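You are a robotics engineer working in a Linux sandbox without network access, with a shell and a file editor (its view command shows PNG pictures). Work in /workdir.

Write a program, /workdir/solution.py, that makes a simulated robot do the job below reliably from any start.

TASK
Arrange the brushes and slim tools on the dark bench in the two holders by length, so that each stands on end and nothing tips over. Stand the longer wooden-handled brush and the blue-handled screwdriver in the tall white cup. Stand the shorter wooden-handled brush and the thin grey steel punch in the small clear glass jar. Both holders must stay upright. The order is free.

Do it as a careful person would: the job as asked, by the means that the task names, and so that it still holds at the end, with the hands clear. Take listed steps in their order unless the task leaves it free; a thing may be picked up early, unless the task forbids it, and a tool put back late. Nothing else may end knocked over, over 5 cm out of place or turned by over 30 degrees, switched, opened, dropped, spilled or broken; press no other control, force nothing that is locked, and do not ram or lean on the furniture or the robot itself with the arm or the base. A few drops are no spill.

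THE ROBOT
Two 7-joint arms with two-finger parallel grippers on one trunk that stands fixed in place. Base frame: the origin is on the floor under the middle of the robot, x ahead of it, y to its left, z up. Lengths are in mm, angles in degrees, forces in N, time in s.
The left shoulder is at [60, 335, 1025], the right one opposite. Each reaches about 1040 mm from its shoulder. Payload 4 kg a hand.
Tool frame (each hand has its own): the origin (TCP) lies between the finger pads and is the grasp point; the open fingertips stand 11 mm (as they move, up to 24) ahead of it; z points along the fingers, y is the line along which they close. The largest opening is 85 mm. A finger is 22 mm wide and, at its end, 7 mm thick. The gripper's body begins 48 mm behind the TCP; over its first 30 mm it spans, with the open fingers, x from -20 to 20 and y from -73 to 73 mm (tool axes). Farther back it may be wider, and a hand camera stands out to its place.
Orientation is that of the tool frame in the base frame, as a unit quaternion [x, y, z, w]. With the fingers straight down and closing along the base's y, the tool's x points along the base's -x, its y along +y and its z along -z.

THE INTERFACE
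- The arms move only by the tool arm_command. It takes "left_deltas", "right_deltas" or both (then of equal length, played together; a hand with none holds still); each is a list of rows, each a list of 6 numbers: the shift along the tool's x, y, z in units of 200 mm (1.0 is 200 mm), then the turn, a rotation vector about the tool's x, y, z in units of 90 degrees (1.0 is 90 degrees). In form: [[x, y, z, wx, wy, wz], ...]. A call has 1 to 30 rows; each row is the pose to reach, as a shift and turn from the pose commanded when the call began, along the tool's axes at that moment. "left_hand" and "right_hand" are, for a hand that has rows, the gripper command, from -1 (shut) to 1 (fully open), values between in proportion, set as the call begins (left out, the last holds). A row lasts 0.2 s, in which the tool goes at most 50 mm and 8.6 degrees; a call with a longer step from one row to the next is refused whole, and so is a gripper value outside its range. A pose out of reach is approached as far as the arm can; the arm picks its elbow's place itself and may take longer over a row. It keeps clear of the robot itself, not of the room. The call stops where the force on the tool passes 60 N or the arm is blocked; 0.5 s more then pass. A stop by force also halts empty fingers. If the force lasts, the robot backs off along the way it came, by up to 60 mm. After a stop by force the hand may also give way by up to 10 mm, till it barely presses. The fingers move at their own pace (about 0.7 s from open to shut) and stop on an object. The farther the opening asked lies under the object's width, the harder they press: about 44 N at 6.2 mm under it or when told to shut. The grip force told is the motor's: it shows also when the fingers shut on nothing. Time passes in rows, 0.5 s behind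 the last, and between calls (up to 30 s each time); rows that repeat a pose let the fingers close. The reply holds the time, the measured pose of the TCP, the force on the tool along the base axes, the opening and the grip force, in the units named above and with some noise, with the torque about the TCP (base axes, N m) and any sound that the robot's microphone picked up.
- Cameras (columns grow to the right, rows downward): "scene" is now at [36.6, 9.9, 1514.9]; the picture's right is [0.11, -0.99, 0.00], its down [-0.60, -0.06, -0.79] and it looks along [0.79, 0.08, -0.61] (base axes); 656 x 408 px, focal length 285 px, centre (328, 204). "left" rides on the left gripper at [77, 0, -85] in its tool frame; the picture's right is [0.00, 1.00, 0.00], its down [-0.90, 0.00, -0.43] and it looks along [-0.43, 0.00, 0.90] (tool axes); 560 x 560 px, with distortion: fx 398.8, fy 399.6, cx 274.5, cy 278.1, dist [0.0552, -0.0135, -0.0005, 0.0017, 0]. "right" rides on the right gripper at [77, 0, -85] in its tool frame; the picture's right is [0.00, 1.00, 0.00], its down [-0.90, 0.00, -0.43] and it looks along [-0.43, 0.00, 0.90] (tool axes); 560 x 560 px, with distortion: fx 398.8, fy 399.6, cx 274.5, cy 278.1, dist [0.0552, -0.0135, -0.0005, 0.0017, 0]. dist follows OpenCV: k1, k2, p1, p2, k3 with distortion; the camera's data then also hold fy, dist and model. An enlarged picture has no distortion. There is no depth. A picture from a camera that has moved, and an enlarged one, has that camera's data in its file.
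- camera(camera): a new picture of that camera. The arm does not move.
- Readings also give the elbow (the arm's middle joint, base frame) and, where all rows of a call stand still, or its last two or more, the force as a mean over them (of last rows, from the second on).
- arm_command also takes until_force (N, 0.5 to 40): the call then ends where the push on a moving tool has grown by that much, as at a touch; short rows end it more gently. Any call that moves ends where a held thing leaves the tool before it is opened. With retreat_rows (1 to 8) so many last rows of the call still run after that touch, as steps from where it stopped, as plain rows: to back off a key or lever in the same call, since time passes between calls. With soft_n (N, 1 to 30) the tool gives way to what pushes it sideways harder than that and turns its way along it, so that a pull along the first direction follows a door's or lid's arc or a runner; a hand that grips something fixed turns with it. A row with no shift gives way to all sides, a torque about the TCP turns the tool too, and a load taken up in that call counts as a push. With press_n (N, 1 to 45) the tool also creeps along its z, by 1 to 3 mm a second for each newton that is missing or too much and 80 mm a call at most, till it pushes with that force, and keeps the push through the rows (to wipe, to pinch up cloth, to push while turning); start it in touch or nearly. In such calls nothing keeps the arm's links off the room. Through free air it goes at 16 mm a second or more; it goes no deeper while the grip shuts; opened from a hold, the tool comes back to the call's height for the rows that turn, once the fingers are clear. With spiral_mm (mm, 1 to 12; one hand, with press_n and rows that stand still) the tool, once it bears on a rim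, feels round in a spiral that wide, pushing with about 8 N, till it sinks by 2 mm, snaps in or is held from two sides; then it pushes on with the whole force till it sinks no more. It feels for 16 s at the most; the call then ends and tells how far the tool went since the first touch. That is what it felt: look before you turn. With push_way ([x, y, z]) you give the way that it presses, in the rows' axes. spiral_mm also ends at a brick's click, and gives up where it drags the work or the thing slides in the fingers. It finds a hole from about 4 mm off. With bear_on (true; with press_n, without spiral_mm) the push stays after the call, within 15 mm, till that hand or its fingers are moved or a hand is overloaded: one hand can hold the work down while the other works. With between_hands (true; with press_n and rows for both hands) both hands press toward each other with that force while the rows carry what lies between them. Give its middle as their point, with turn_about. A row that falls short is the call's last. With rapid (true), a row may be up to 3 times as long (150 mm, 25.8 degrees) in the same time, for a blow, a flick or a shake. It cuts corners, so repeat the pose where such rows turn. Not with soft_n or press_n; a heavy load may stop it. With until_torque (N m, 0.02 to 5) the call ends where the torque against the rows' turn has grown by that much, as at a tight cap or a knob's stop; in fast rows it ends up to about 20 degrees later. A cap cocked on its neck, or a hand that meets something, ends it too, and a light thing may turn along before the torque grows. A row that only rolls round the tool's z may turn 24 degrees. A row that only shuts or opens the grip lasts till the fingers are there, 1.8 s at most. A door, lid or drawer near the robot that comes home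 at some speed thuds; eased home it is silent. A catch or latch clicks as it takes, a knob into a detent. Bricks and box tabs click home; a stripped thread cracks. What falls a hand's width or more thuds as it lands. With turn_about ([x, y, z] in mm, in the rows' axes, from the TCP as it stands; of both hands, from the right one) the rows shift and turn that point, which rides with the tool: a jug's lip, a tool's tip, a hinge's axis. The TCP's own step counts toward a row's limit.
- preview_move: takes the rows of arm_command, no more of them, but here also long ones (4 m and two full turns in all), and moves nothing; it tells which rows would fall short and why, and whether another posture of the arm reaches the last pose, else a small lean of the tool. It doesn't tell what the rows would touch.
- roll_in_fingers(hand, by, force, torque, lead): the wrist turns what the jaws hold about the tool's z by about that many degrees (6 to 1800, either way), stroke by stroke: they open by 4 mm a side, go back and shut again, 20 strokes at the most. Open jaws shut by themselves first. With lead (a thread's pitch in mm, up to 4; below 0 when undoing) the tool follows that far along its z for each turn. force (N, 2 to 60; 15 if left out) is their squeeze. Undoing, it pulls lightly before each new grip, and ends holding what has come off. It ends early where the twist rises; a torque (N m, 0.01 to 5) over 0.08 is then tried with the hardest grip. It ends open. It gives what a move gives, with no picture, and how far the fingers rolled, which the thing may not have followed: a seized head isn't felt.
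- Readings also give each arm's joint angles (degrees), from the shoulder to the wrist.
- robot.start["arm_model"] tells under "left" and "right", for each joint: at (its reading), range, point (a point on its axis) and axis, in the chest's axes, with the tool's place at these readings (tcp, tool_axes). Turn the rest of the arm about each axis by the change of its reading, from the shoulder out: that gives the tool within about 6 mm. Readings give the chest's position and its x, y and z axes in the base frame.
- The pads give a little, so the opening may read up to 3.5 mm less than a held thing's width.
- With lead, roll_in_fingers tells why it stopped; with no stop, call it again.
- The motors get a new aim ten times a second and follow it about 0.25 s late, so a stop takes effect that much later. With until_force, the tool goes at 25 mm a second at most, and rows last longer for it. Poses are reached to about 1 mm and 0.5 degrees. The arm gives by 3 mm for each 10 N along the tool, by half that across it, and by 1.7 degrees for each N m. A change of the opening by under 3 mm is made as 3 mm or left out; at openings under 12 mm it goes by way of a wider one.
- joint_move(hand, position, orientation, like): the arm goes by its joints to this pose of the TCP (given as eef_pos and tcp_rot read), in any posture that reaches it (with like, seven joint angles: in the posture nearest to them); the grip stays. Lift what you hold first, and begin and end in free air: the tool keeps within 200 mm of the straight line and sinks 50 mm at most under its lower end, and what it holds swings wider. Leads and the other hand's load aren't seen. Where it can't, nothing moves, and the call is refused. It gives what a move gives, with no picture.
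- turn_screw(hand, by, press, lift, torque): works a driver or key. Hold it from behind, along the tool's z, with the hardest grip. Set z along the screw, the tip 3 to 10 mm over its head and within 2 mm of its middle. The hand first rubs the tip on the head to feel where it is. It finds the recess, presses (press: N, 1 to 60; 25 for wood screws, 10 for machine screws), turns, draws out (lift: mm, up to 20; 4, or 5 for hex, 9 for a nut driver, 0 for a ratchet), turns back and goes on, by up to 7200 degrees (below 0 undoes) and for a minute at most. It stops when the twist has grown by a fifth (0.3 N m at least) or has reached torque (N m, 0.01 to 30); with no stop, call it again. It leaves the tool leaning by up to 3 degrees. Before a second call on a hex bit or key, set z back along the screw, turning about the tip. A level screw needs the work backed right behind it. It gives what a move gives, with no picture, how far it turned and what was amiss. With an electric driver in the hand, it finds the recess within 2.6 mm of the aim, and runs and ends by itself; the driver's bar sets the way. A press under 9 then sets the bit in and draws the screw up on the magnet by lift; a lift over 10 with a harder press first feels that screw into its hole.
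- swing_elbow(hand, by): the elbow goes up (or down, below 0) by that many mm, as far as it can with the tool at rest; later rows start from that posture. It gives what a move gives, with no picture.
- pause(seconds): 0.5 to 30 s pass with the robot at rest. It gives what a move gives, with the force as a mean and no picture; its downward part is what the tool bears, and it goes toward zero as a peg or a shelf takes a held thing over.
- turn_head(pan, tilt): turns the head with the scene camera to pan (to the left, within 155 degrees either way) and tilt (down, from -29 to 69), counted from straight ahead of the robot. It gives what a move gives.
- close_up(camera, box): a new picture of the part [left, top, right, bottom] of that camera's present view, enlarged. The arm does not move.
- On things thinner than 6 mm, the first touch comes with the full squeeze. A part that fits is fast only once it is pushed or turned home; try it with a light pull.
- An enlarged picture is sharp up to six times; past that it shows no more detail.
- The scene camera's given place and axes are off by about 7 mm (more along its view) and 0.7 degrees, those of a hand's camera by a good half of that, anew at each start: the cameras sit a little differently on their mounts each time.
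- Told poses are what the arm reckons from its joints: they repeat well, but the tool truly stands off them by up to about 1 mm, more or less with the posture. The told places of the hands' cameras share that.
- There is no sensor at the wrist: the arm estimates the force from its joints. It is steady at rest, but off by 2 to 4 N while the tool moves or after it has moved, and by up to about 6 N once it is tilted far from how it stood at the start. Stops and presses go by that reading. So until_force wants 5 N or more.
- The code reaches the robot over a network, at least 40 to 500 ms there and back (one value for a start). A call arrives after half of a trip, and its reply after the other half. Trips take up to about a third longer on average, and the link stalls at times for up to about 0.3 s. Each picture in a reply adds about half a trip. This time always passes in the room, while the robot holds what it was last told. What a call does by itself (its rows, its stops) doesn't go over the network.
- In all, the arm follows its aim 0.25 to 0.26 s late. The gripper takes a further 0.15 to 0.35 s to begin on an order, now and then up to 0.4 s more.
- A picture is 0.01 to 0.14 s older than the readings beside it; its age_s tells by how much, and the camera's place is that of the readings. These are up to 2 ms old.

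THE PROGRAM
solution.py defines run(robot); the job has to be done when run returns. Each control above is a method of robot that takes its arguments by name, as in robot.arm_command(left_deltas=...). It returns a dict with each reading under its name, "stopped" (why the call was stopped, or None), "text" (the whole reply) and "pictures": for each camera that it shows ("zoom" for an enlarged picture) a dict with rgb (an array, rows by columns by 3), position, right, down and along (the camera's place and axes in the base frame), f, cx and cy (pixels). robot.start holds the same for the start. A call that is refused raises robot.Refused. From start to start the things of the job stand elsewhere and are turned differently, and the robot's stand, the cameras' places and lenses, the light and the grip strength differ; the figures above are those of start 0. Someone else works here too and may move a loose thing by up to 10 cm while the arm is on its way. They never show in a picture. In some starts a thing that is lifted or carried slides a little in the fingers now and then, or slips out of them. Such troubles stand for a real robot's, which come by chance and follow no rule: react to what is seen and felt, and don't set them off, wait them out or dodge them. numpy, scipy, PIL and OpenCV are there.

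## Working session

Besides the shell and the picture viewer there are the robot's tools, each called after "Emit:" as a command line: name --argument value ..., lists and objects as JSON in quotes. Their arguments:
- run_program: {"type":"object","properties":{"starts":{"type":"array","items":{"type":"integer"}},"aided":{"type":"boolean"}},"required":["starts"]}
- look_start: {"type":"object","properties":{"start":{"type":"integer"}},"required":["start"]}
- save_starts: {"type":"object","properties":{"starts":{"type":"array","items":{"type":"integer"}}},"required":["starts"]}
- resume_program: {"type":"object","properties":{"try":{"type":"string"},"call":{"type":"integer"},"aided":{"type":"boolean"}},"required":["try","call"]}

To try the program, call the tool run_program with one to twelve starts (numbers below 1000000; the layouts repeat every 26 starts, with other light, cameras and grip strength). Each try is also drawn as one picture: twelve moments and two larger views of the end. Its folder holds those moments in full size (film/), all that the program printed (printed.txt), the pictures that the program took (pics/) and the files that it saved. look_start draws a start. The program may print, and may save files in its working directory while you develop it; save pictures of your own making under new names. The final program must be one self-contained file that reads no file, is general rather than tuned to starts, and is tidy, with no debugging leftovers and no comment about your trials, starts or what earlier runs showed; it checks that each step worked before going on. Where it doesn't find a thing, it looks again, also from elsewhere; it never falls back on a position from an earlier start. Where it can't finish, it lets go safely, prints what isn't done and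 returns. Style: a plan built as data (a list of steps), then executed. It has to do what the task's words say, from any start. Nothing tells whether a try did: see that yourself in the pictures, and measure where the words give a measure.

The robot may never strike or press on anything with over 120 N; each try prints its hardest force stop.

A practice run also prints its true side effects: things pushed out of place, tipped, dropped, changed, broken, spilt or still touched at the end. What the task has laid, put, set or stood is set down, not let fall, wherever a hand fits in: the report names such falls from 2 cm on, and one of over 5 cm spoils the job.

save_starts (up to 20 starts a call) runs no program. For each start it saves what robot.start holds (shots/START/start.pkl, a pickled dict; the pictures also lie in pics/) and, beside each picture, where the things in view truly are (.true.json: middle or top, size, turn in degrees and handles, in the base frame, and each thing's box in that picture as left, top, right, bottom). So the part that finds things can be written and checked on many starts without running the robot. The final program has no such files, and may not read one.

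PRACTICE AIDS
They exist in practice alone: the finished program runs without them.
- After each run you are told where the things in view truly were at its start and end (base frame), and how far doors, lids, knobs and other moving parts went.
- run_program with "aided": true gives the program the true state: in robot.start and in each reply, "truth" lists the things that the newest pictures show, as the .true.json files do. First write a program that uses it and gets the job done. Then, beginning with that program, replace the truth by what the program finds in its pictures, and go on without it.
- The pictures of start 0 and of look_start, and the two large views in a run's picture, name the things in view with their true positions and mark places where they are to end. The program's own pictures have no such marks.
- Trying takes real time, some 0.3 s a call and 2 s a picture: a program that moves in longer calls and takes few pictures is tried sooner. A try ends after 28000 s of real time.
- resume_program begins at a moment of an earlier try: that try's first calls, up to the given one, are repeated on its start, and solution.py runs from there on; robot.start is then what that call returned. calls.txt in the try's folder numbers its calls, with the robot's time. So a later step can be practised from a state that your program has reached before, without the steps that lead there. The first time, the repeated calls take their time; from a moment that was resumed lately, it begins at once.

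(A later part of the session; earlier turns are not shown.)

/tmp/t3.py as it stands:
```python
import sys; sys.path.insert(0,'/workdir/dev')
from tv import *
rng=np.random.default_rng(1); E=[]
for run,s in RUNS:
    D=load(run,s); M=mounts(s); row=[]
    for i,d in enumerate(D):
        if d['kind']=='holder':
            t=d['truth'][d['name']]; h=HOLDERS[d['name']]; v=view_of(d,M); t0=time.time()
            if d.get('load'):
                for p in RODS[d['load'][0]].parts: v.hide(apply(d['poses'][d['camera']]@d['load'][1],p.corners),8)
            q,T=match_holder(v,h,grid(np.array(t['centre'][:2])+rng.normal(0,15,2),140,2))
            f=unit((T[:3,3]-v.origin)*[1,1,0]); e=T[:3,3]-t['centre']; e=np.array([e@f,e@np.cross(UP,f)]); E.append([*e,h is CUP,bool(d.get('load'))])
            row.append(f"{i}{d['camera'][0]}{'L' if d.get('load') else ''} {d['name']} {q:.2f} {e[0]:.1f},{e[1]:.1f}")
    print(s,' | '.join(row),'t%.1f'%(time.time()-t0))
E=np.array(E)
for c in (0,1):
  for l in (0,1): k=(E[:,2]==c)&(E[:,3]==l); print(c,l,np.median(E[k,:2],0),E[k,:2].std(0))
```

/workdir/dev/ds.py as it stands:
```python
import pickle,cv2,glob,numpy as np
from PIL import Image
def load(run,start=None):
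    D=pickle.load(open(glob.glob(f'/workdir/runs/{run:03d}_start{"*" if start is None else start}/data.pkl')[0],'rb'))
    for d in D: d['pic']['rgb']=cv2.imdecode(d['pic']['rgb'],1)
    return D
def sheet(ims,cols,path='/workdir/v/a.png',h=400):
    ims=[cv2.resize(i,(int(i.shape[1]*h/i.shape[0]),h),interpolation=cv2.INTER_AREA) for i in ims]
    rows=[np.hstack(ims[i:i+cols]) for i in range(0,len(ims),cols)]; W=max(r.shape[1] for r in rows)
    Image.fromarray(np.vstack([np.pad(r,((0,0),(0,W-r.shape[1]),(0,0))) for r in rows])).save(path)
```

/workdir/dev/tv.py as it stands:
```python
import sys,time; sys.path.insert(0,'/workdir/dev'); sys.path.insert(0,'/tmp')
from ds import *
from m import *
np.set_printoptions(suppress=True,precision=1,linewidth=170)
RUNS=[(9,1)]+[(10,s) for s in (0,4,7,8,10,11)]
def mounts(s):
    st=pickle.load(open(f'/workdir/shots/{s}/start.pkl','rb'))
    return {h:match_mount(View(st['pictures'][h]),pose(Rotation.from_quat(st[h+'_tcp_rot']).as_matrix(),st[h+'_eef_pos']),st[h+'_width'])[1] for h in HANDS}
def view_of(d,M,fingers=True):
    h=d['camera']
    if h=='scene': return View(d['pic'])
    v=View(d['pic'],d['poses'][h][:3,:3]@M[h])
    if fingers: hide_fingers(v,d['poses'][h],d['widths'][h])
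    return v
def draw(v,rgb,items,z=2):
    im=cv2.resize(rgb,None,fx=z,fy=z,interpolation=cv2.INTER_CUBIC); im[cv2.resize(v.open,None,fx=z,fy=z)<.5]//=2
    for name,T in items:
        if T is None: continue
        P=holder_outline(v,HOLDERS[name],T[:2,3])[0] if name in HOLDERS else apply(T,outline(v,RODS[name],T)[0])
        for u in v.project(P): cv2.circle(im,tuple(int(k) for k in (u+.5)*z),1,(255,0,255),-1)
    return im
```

View /workdir/v/a.png

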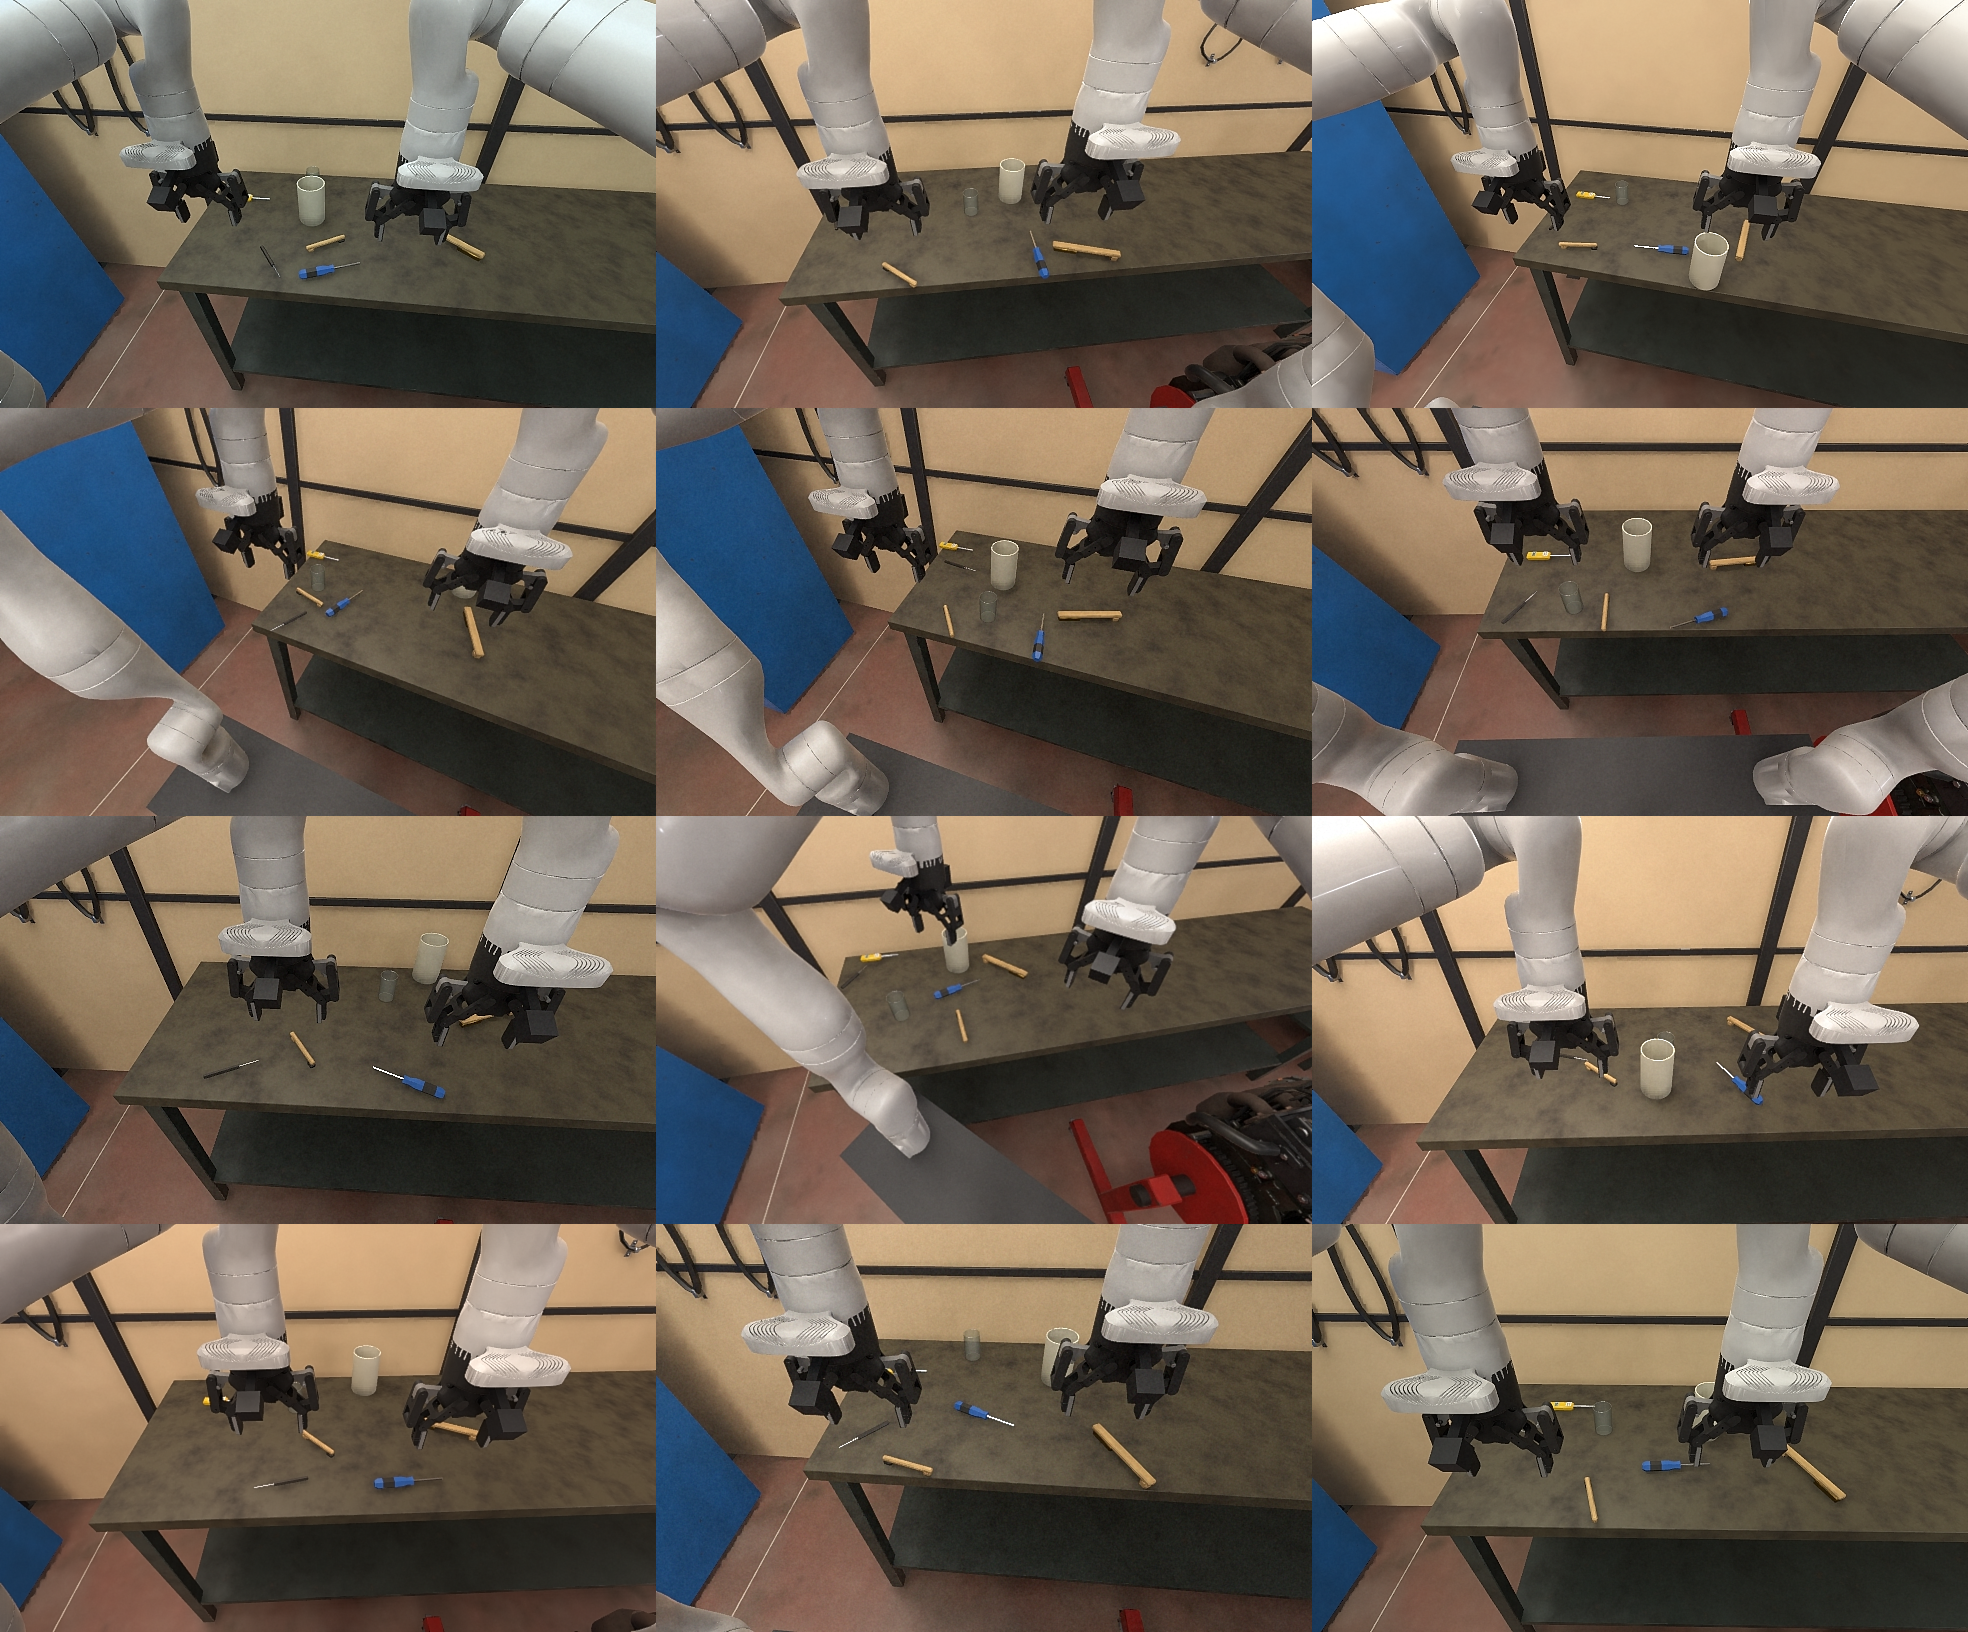

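```bash
cd /workdir && cat > /tmp/s1.py <<'E'
import sys; sys.path.insert(0,'/workdir/dev')
from tv import *
ims=[]
for run,s in RUNS:
    D=load(run,s)
    print(s,[ (i,d['kind']) for i,d in enumerate(D) if d['camera']=='scene'])
    ims.append(D[0]['pic']['rgb'])
    print({k:np.round(v,2) for k,v in D[0]['pic'].items() if k!='rgb'})
sheet(ims,3,'/workdir/v/a.png',408)
E
python3 /tmp/s1.py; python3 /tmp/t3.py
```

```text
1 [(0, 'wide'), (1, 'tile'), (2, 'tile'), (49, 'wide'), (50, 'end'), (51, 'end')]
{'position': array([  34.7,   -8.8, 1510.6]), 'right': array([-0.1, -1. ,  0. ]), 'down': array([-0.6,  0.1, -0.8]), 'along': array([ 0.8, -0.1, -0.6]), 'f': np.float64(261.5), 'cx': np.float64(328.0), 'cy': np.float64(204.0), 'age_s': np.float64(0.04)}
0 [(0, 'wide'), (1, 'tile'), (2, 'tile'), (61, 'wide'), (62, 'end'), (63, 'end')]
{'position': array([  36.6,    9.9, 1514.9]), 'right': array([ 0.1, -1. ,  0. ]), 'down': array([-0.6, -0.1, -0.8]), 'along': array([ 0.8,  0.1, -0.6]), 'f': np.float64(285.3), 'cx': np.float64(328.0), 'cy': np.float64(204.0), 'age_s': np.float64(0.03)}
4 [(0, 'wide'), (1, 'tile'), (2, 'tile')]
{'position': array([  25.4,   26. , 1500.4]), 'right': array([ 0.3, -0.9,  0. ]), 'down': array([-0.7, -0.2, -0.7]), 'along': array([ 0.7,  0.2, -0.7]), 'f': np.float64(266.4), 'cx': np.float64(328.0), 'cy': np.float64(204.0), 'age_s': np.float64(0.05)}
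7 [(0, 'wide'), (1, 'tile'), (2, 'tile'), (38, 'wide'), (39, 'tile'), (70, 'wide'), (71, 'end'), (72, 'end')]
{'position': array([  11.8,   47.4, 1496.3]), 'right': array([ 0.6, -0.8,  0. ]), 'down': array([-0.6, -0.4, -0.7]), 'along': array([ 0.5,  0.4, -0.8]), 'f': np.float64(248.5), 'cx': np.float64(328.0), 'cy': np.float64(204.0), 'age_s': np.float64(0.03)}
8 [(0, 'wide'), (1, 'tile'), (2, 'tile'), (68, 'wide'), (69, 'end'), (70, 'end')]
{'position': array([  38.6,   -2.9, 1518.9]), 'right': array([-0., -1.,  0.]), 'down': array([-0.6,  0. , -0.8]), 'along': array([ 0.8, -0. , -0.6]), 'f': np.float64(288.0), 'cx': np.float64(328.0), 'cy': np.float64(204.0), 'age_s': np.float64(0.03)}
10 [(0, 'wide'), (1, 'tile'), (2, 'tile'), (22, 'wide'), (23, 'tile'), (24, 'tile'), (69, 'wide'), (70, 'end'), (71, 'end')]
{'position': array([  29.4,    7.3, 1500.6]), 'right': array([ 0.1, -1. ,  0. ]), 'down': array([-0.7, -0.1, -0.7]), 'along': array([ 0.7,  0.1, -0.7]), 'f': np.float64(332.2), 'cx': np.float64(328.0), 'cy': np.float64(204.0), 'age_s': np.float64(0.04)}
11 [(0, 'wide'), (1, 'tile'), (2, 'tile')]
{'position': array([  35.4,    0.7, 1511.1]), 'right': array([ 0., -1.,  0.]), 'down': array([-0.6, -0. , -0.8]), 'along': array([ 0.8,  0. , -0.6]), 'f': np.float64(329.4), 'cx': np.float64(328.0), 'cy': np.float64(204.0), 'age_s': np.float64(0.02)}
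1 3r jar 0.60 -0.0,1.2 | 9lL jar 0.54 2.1,2.0 | 14r jar 0.52 0.4,0.5 | 20lL jar 0.40 1.7,2.0 | 25r cup 0.80 -0.1,1.1 | 31rL cup 0.79 -0.2,1.2 | 36r cup 0.73 0.0,1.0 | 42rL cup 0.72 0.3,1.1 | 47r jar 0.44 0.0,0.3 | 48r cup 0.68 -0.1,1.3 t0.5
0 3l jar 0.54 1.2,-0.2 | 10lL jar 0.60 1.0,0.3 | 17l jar 0.47 0.8,0.1 | 24lL jar 0.51 0.5,0.0 | 31l cup 0.80 0.8,0.2 | 38rL cup 0.79 1.5,-0.9 | 45l cup 0.69 1.0,-0.2 | 52lL cup 0.69 0.6,-0.2 | 59l jar 0.32 0.6,-0.3 | 60l cup 0.68 0.8,0.2 t0.4
4 3l jar 0.65 1.2,-0.9 | 10rL jar 0.57 -0.5,-0.6 | 17l jar 0.49 0.9,-1.3 t0.5
7 3l jar 0.62 0.4,1.4 | 10lL jar 0.58 0.4,1.4 | 17l jar 0.52 2.2,0.2 | 24lL jar 0.39 0.8,-0.6 | 31l cup 0.80 0.3,0.8 | 40l cup 0.80 0.5,1.4 | 47lL cup 0.60 3.1,-0.1 | 54l cup 0.69 1.3,1.0 | 61lL cup 0.61 1.0,-0.5 | 68l jar 0.42 0.9,0.2 | 69l cup 0.62 0.7,0.3 t0.5
8 3r jar 0.68 0.1,0.2 | 10rL jar 0.58 0.2,0.1 | 17r jar 0.59 0.3,-0.0 | 31rL jar 0.47 0.3,0.3 | 38r cup 0.84 0.4,0.3 | 45rL cup 0.76 -0.7,0.5 | 52r cup 0.71 0.3,0.1 | 59rL cup 0.70 -0.1,0.3 | 66r jar 0.39 -0.1,0.6 | 67r cup 0.67 -0.0,0.5 t0.4
10 3l jar 0.54 1.4,-0.8 | 10lL jar 0.52 2.2,-0.1 | 17l jar 0.47 1.3,0.1 | 25l jar 0.46 1.1,-0.2 | 32lL jar 0.42 2.3,-0.1 | 39r cup 0.79 0.5,1.0 | 46rL cup 0.79 0.1,1.3 | 53r cup 0.73 0.8,0.8 | 60lL cup 0.62 0.8,-1.2 | 67l jar 0.41 1.4,-0.9 | 68r cup 0.72 0.8,0.8 t0.4
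11 3l jar 0.63 1.1,-0.9 | 10lL jar 0.61 0.3,-0.2 | 17l jar 0.45 0.5,-0.7 t0.4
0 0 [0.8 0. ] [0.6 0.7]
0 1 [0.7 0.1] [0.9 0.9]
1 0 [0.5 0.8] [0.4 0.5]
1 1 [0.4 0.1] [1.  0.8]
```

View /workdir/v/a.png

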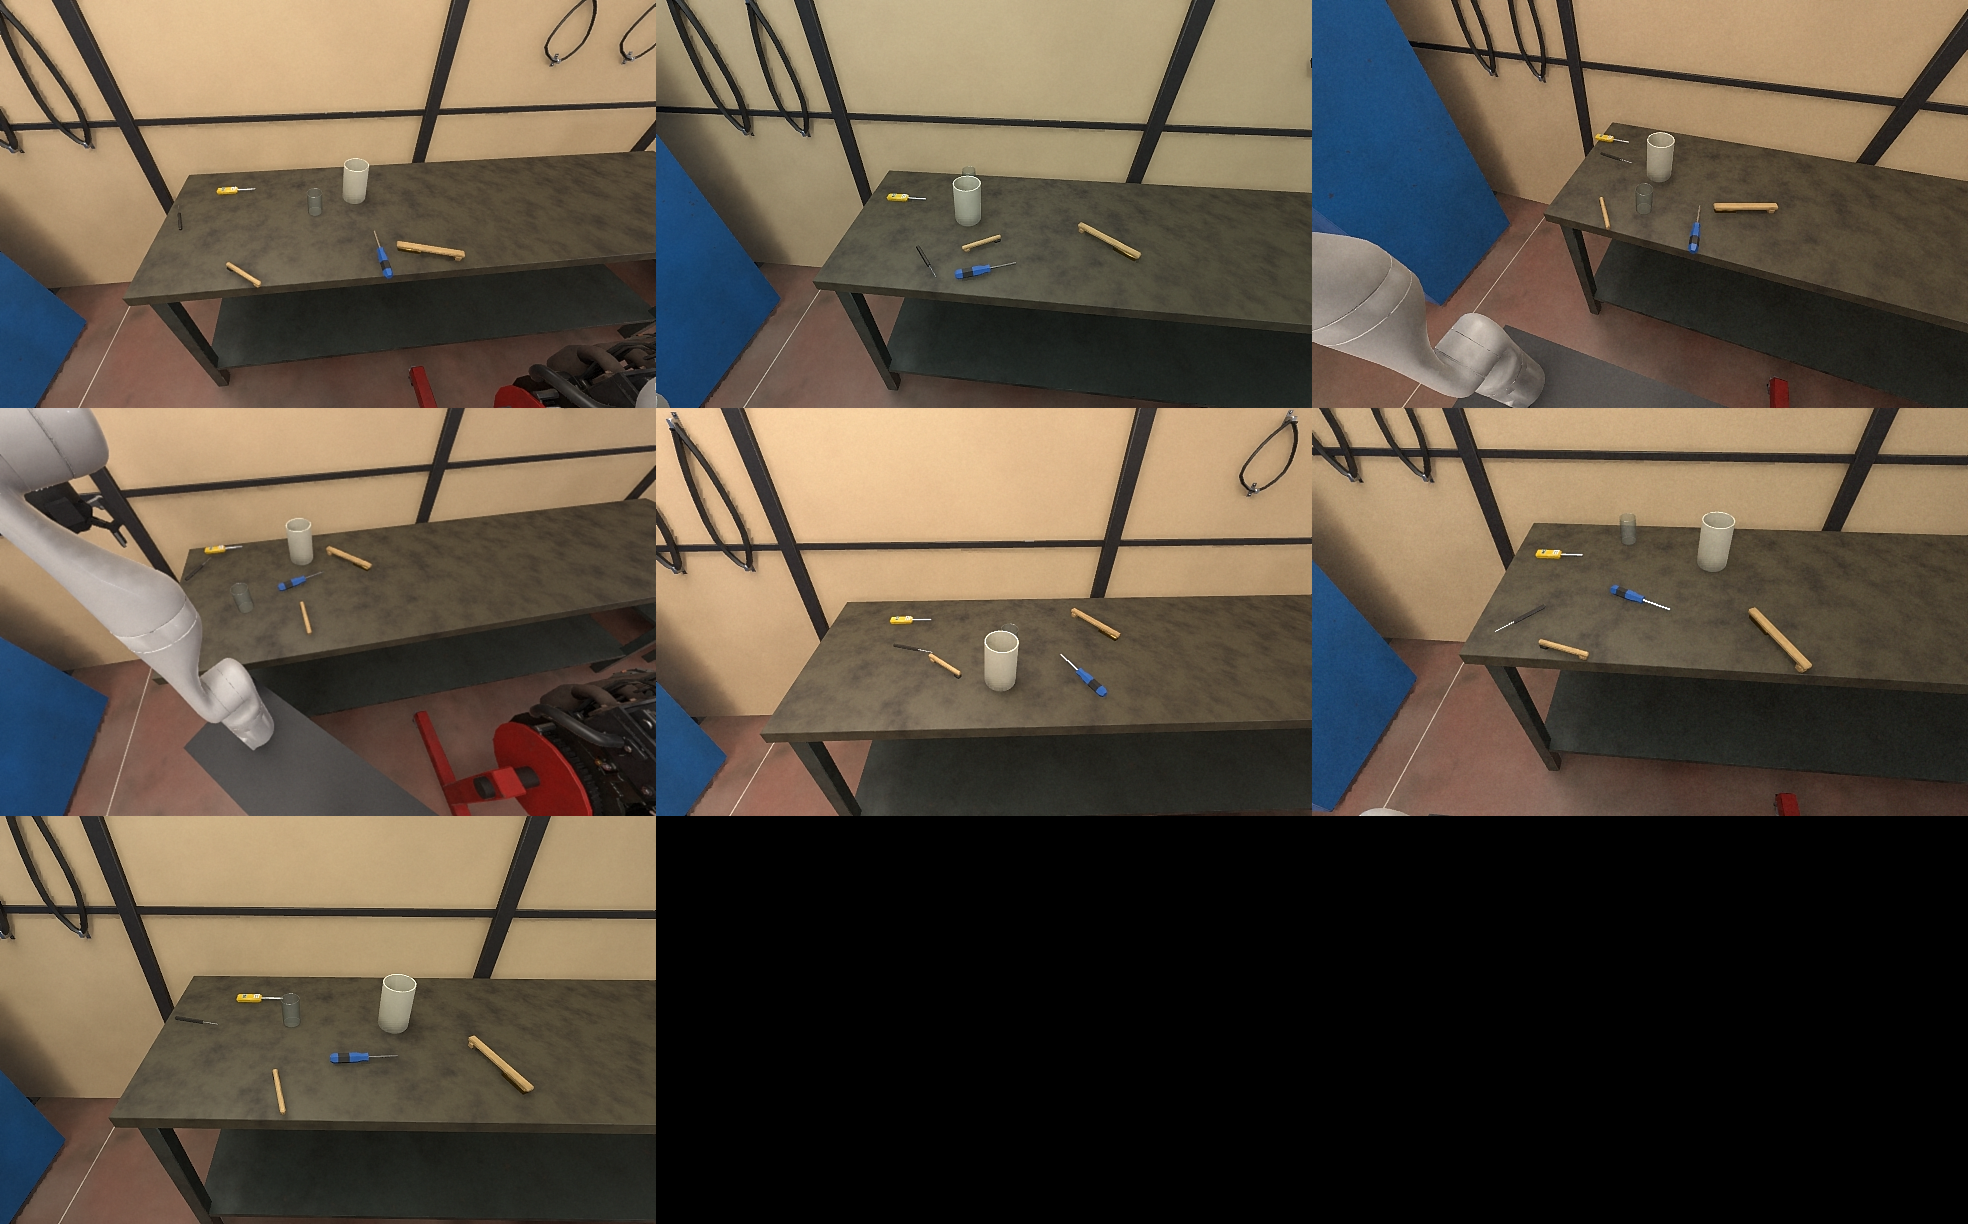

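```bash
cd /workdir && cat > /tmp/s2.py <<'E'
import sys; sys.path.insert(0,'/workdir/dev')
from tv import *
s=int(sys.argv[1]); run=9 if s==1 else 10
D=load(run,s); M=mounts(s); ims=[]
for i,d in enumerate(D):
    if d['kind'] in ('lifted','approach','half','rest') or (d['kind']=='holder' and d.get('load')):
        v=view_of(d,M); n,g,f=d['load']
        ims.append(draw(v,d['pic']['rgb'],[(n,d['poses'][d['camera']]@g)],1))
sheet(ims[:20],5,'/workdir/v/a.png',400)
E
python3 /tmp/s2.py 0
```

```text
(no output)
```

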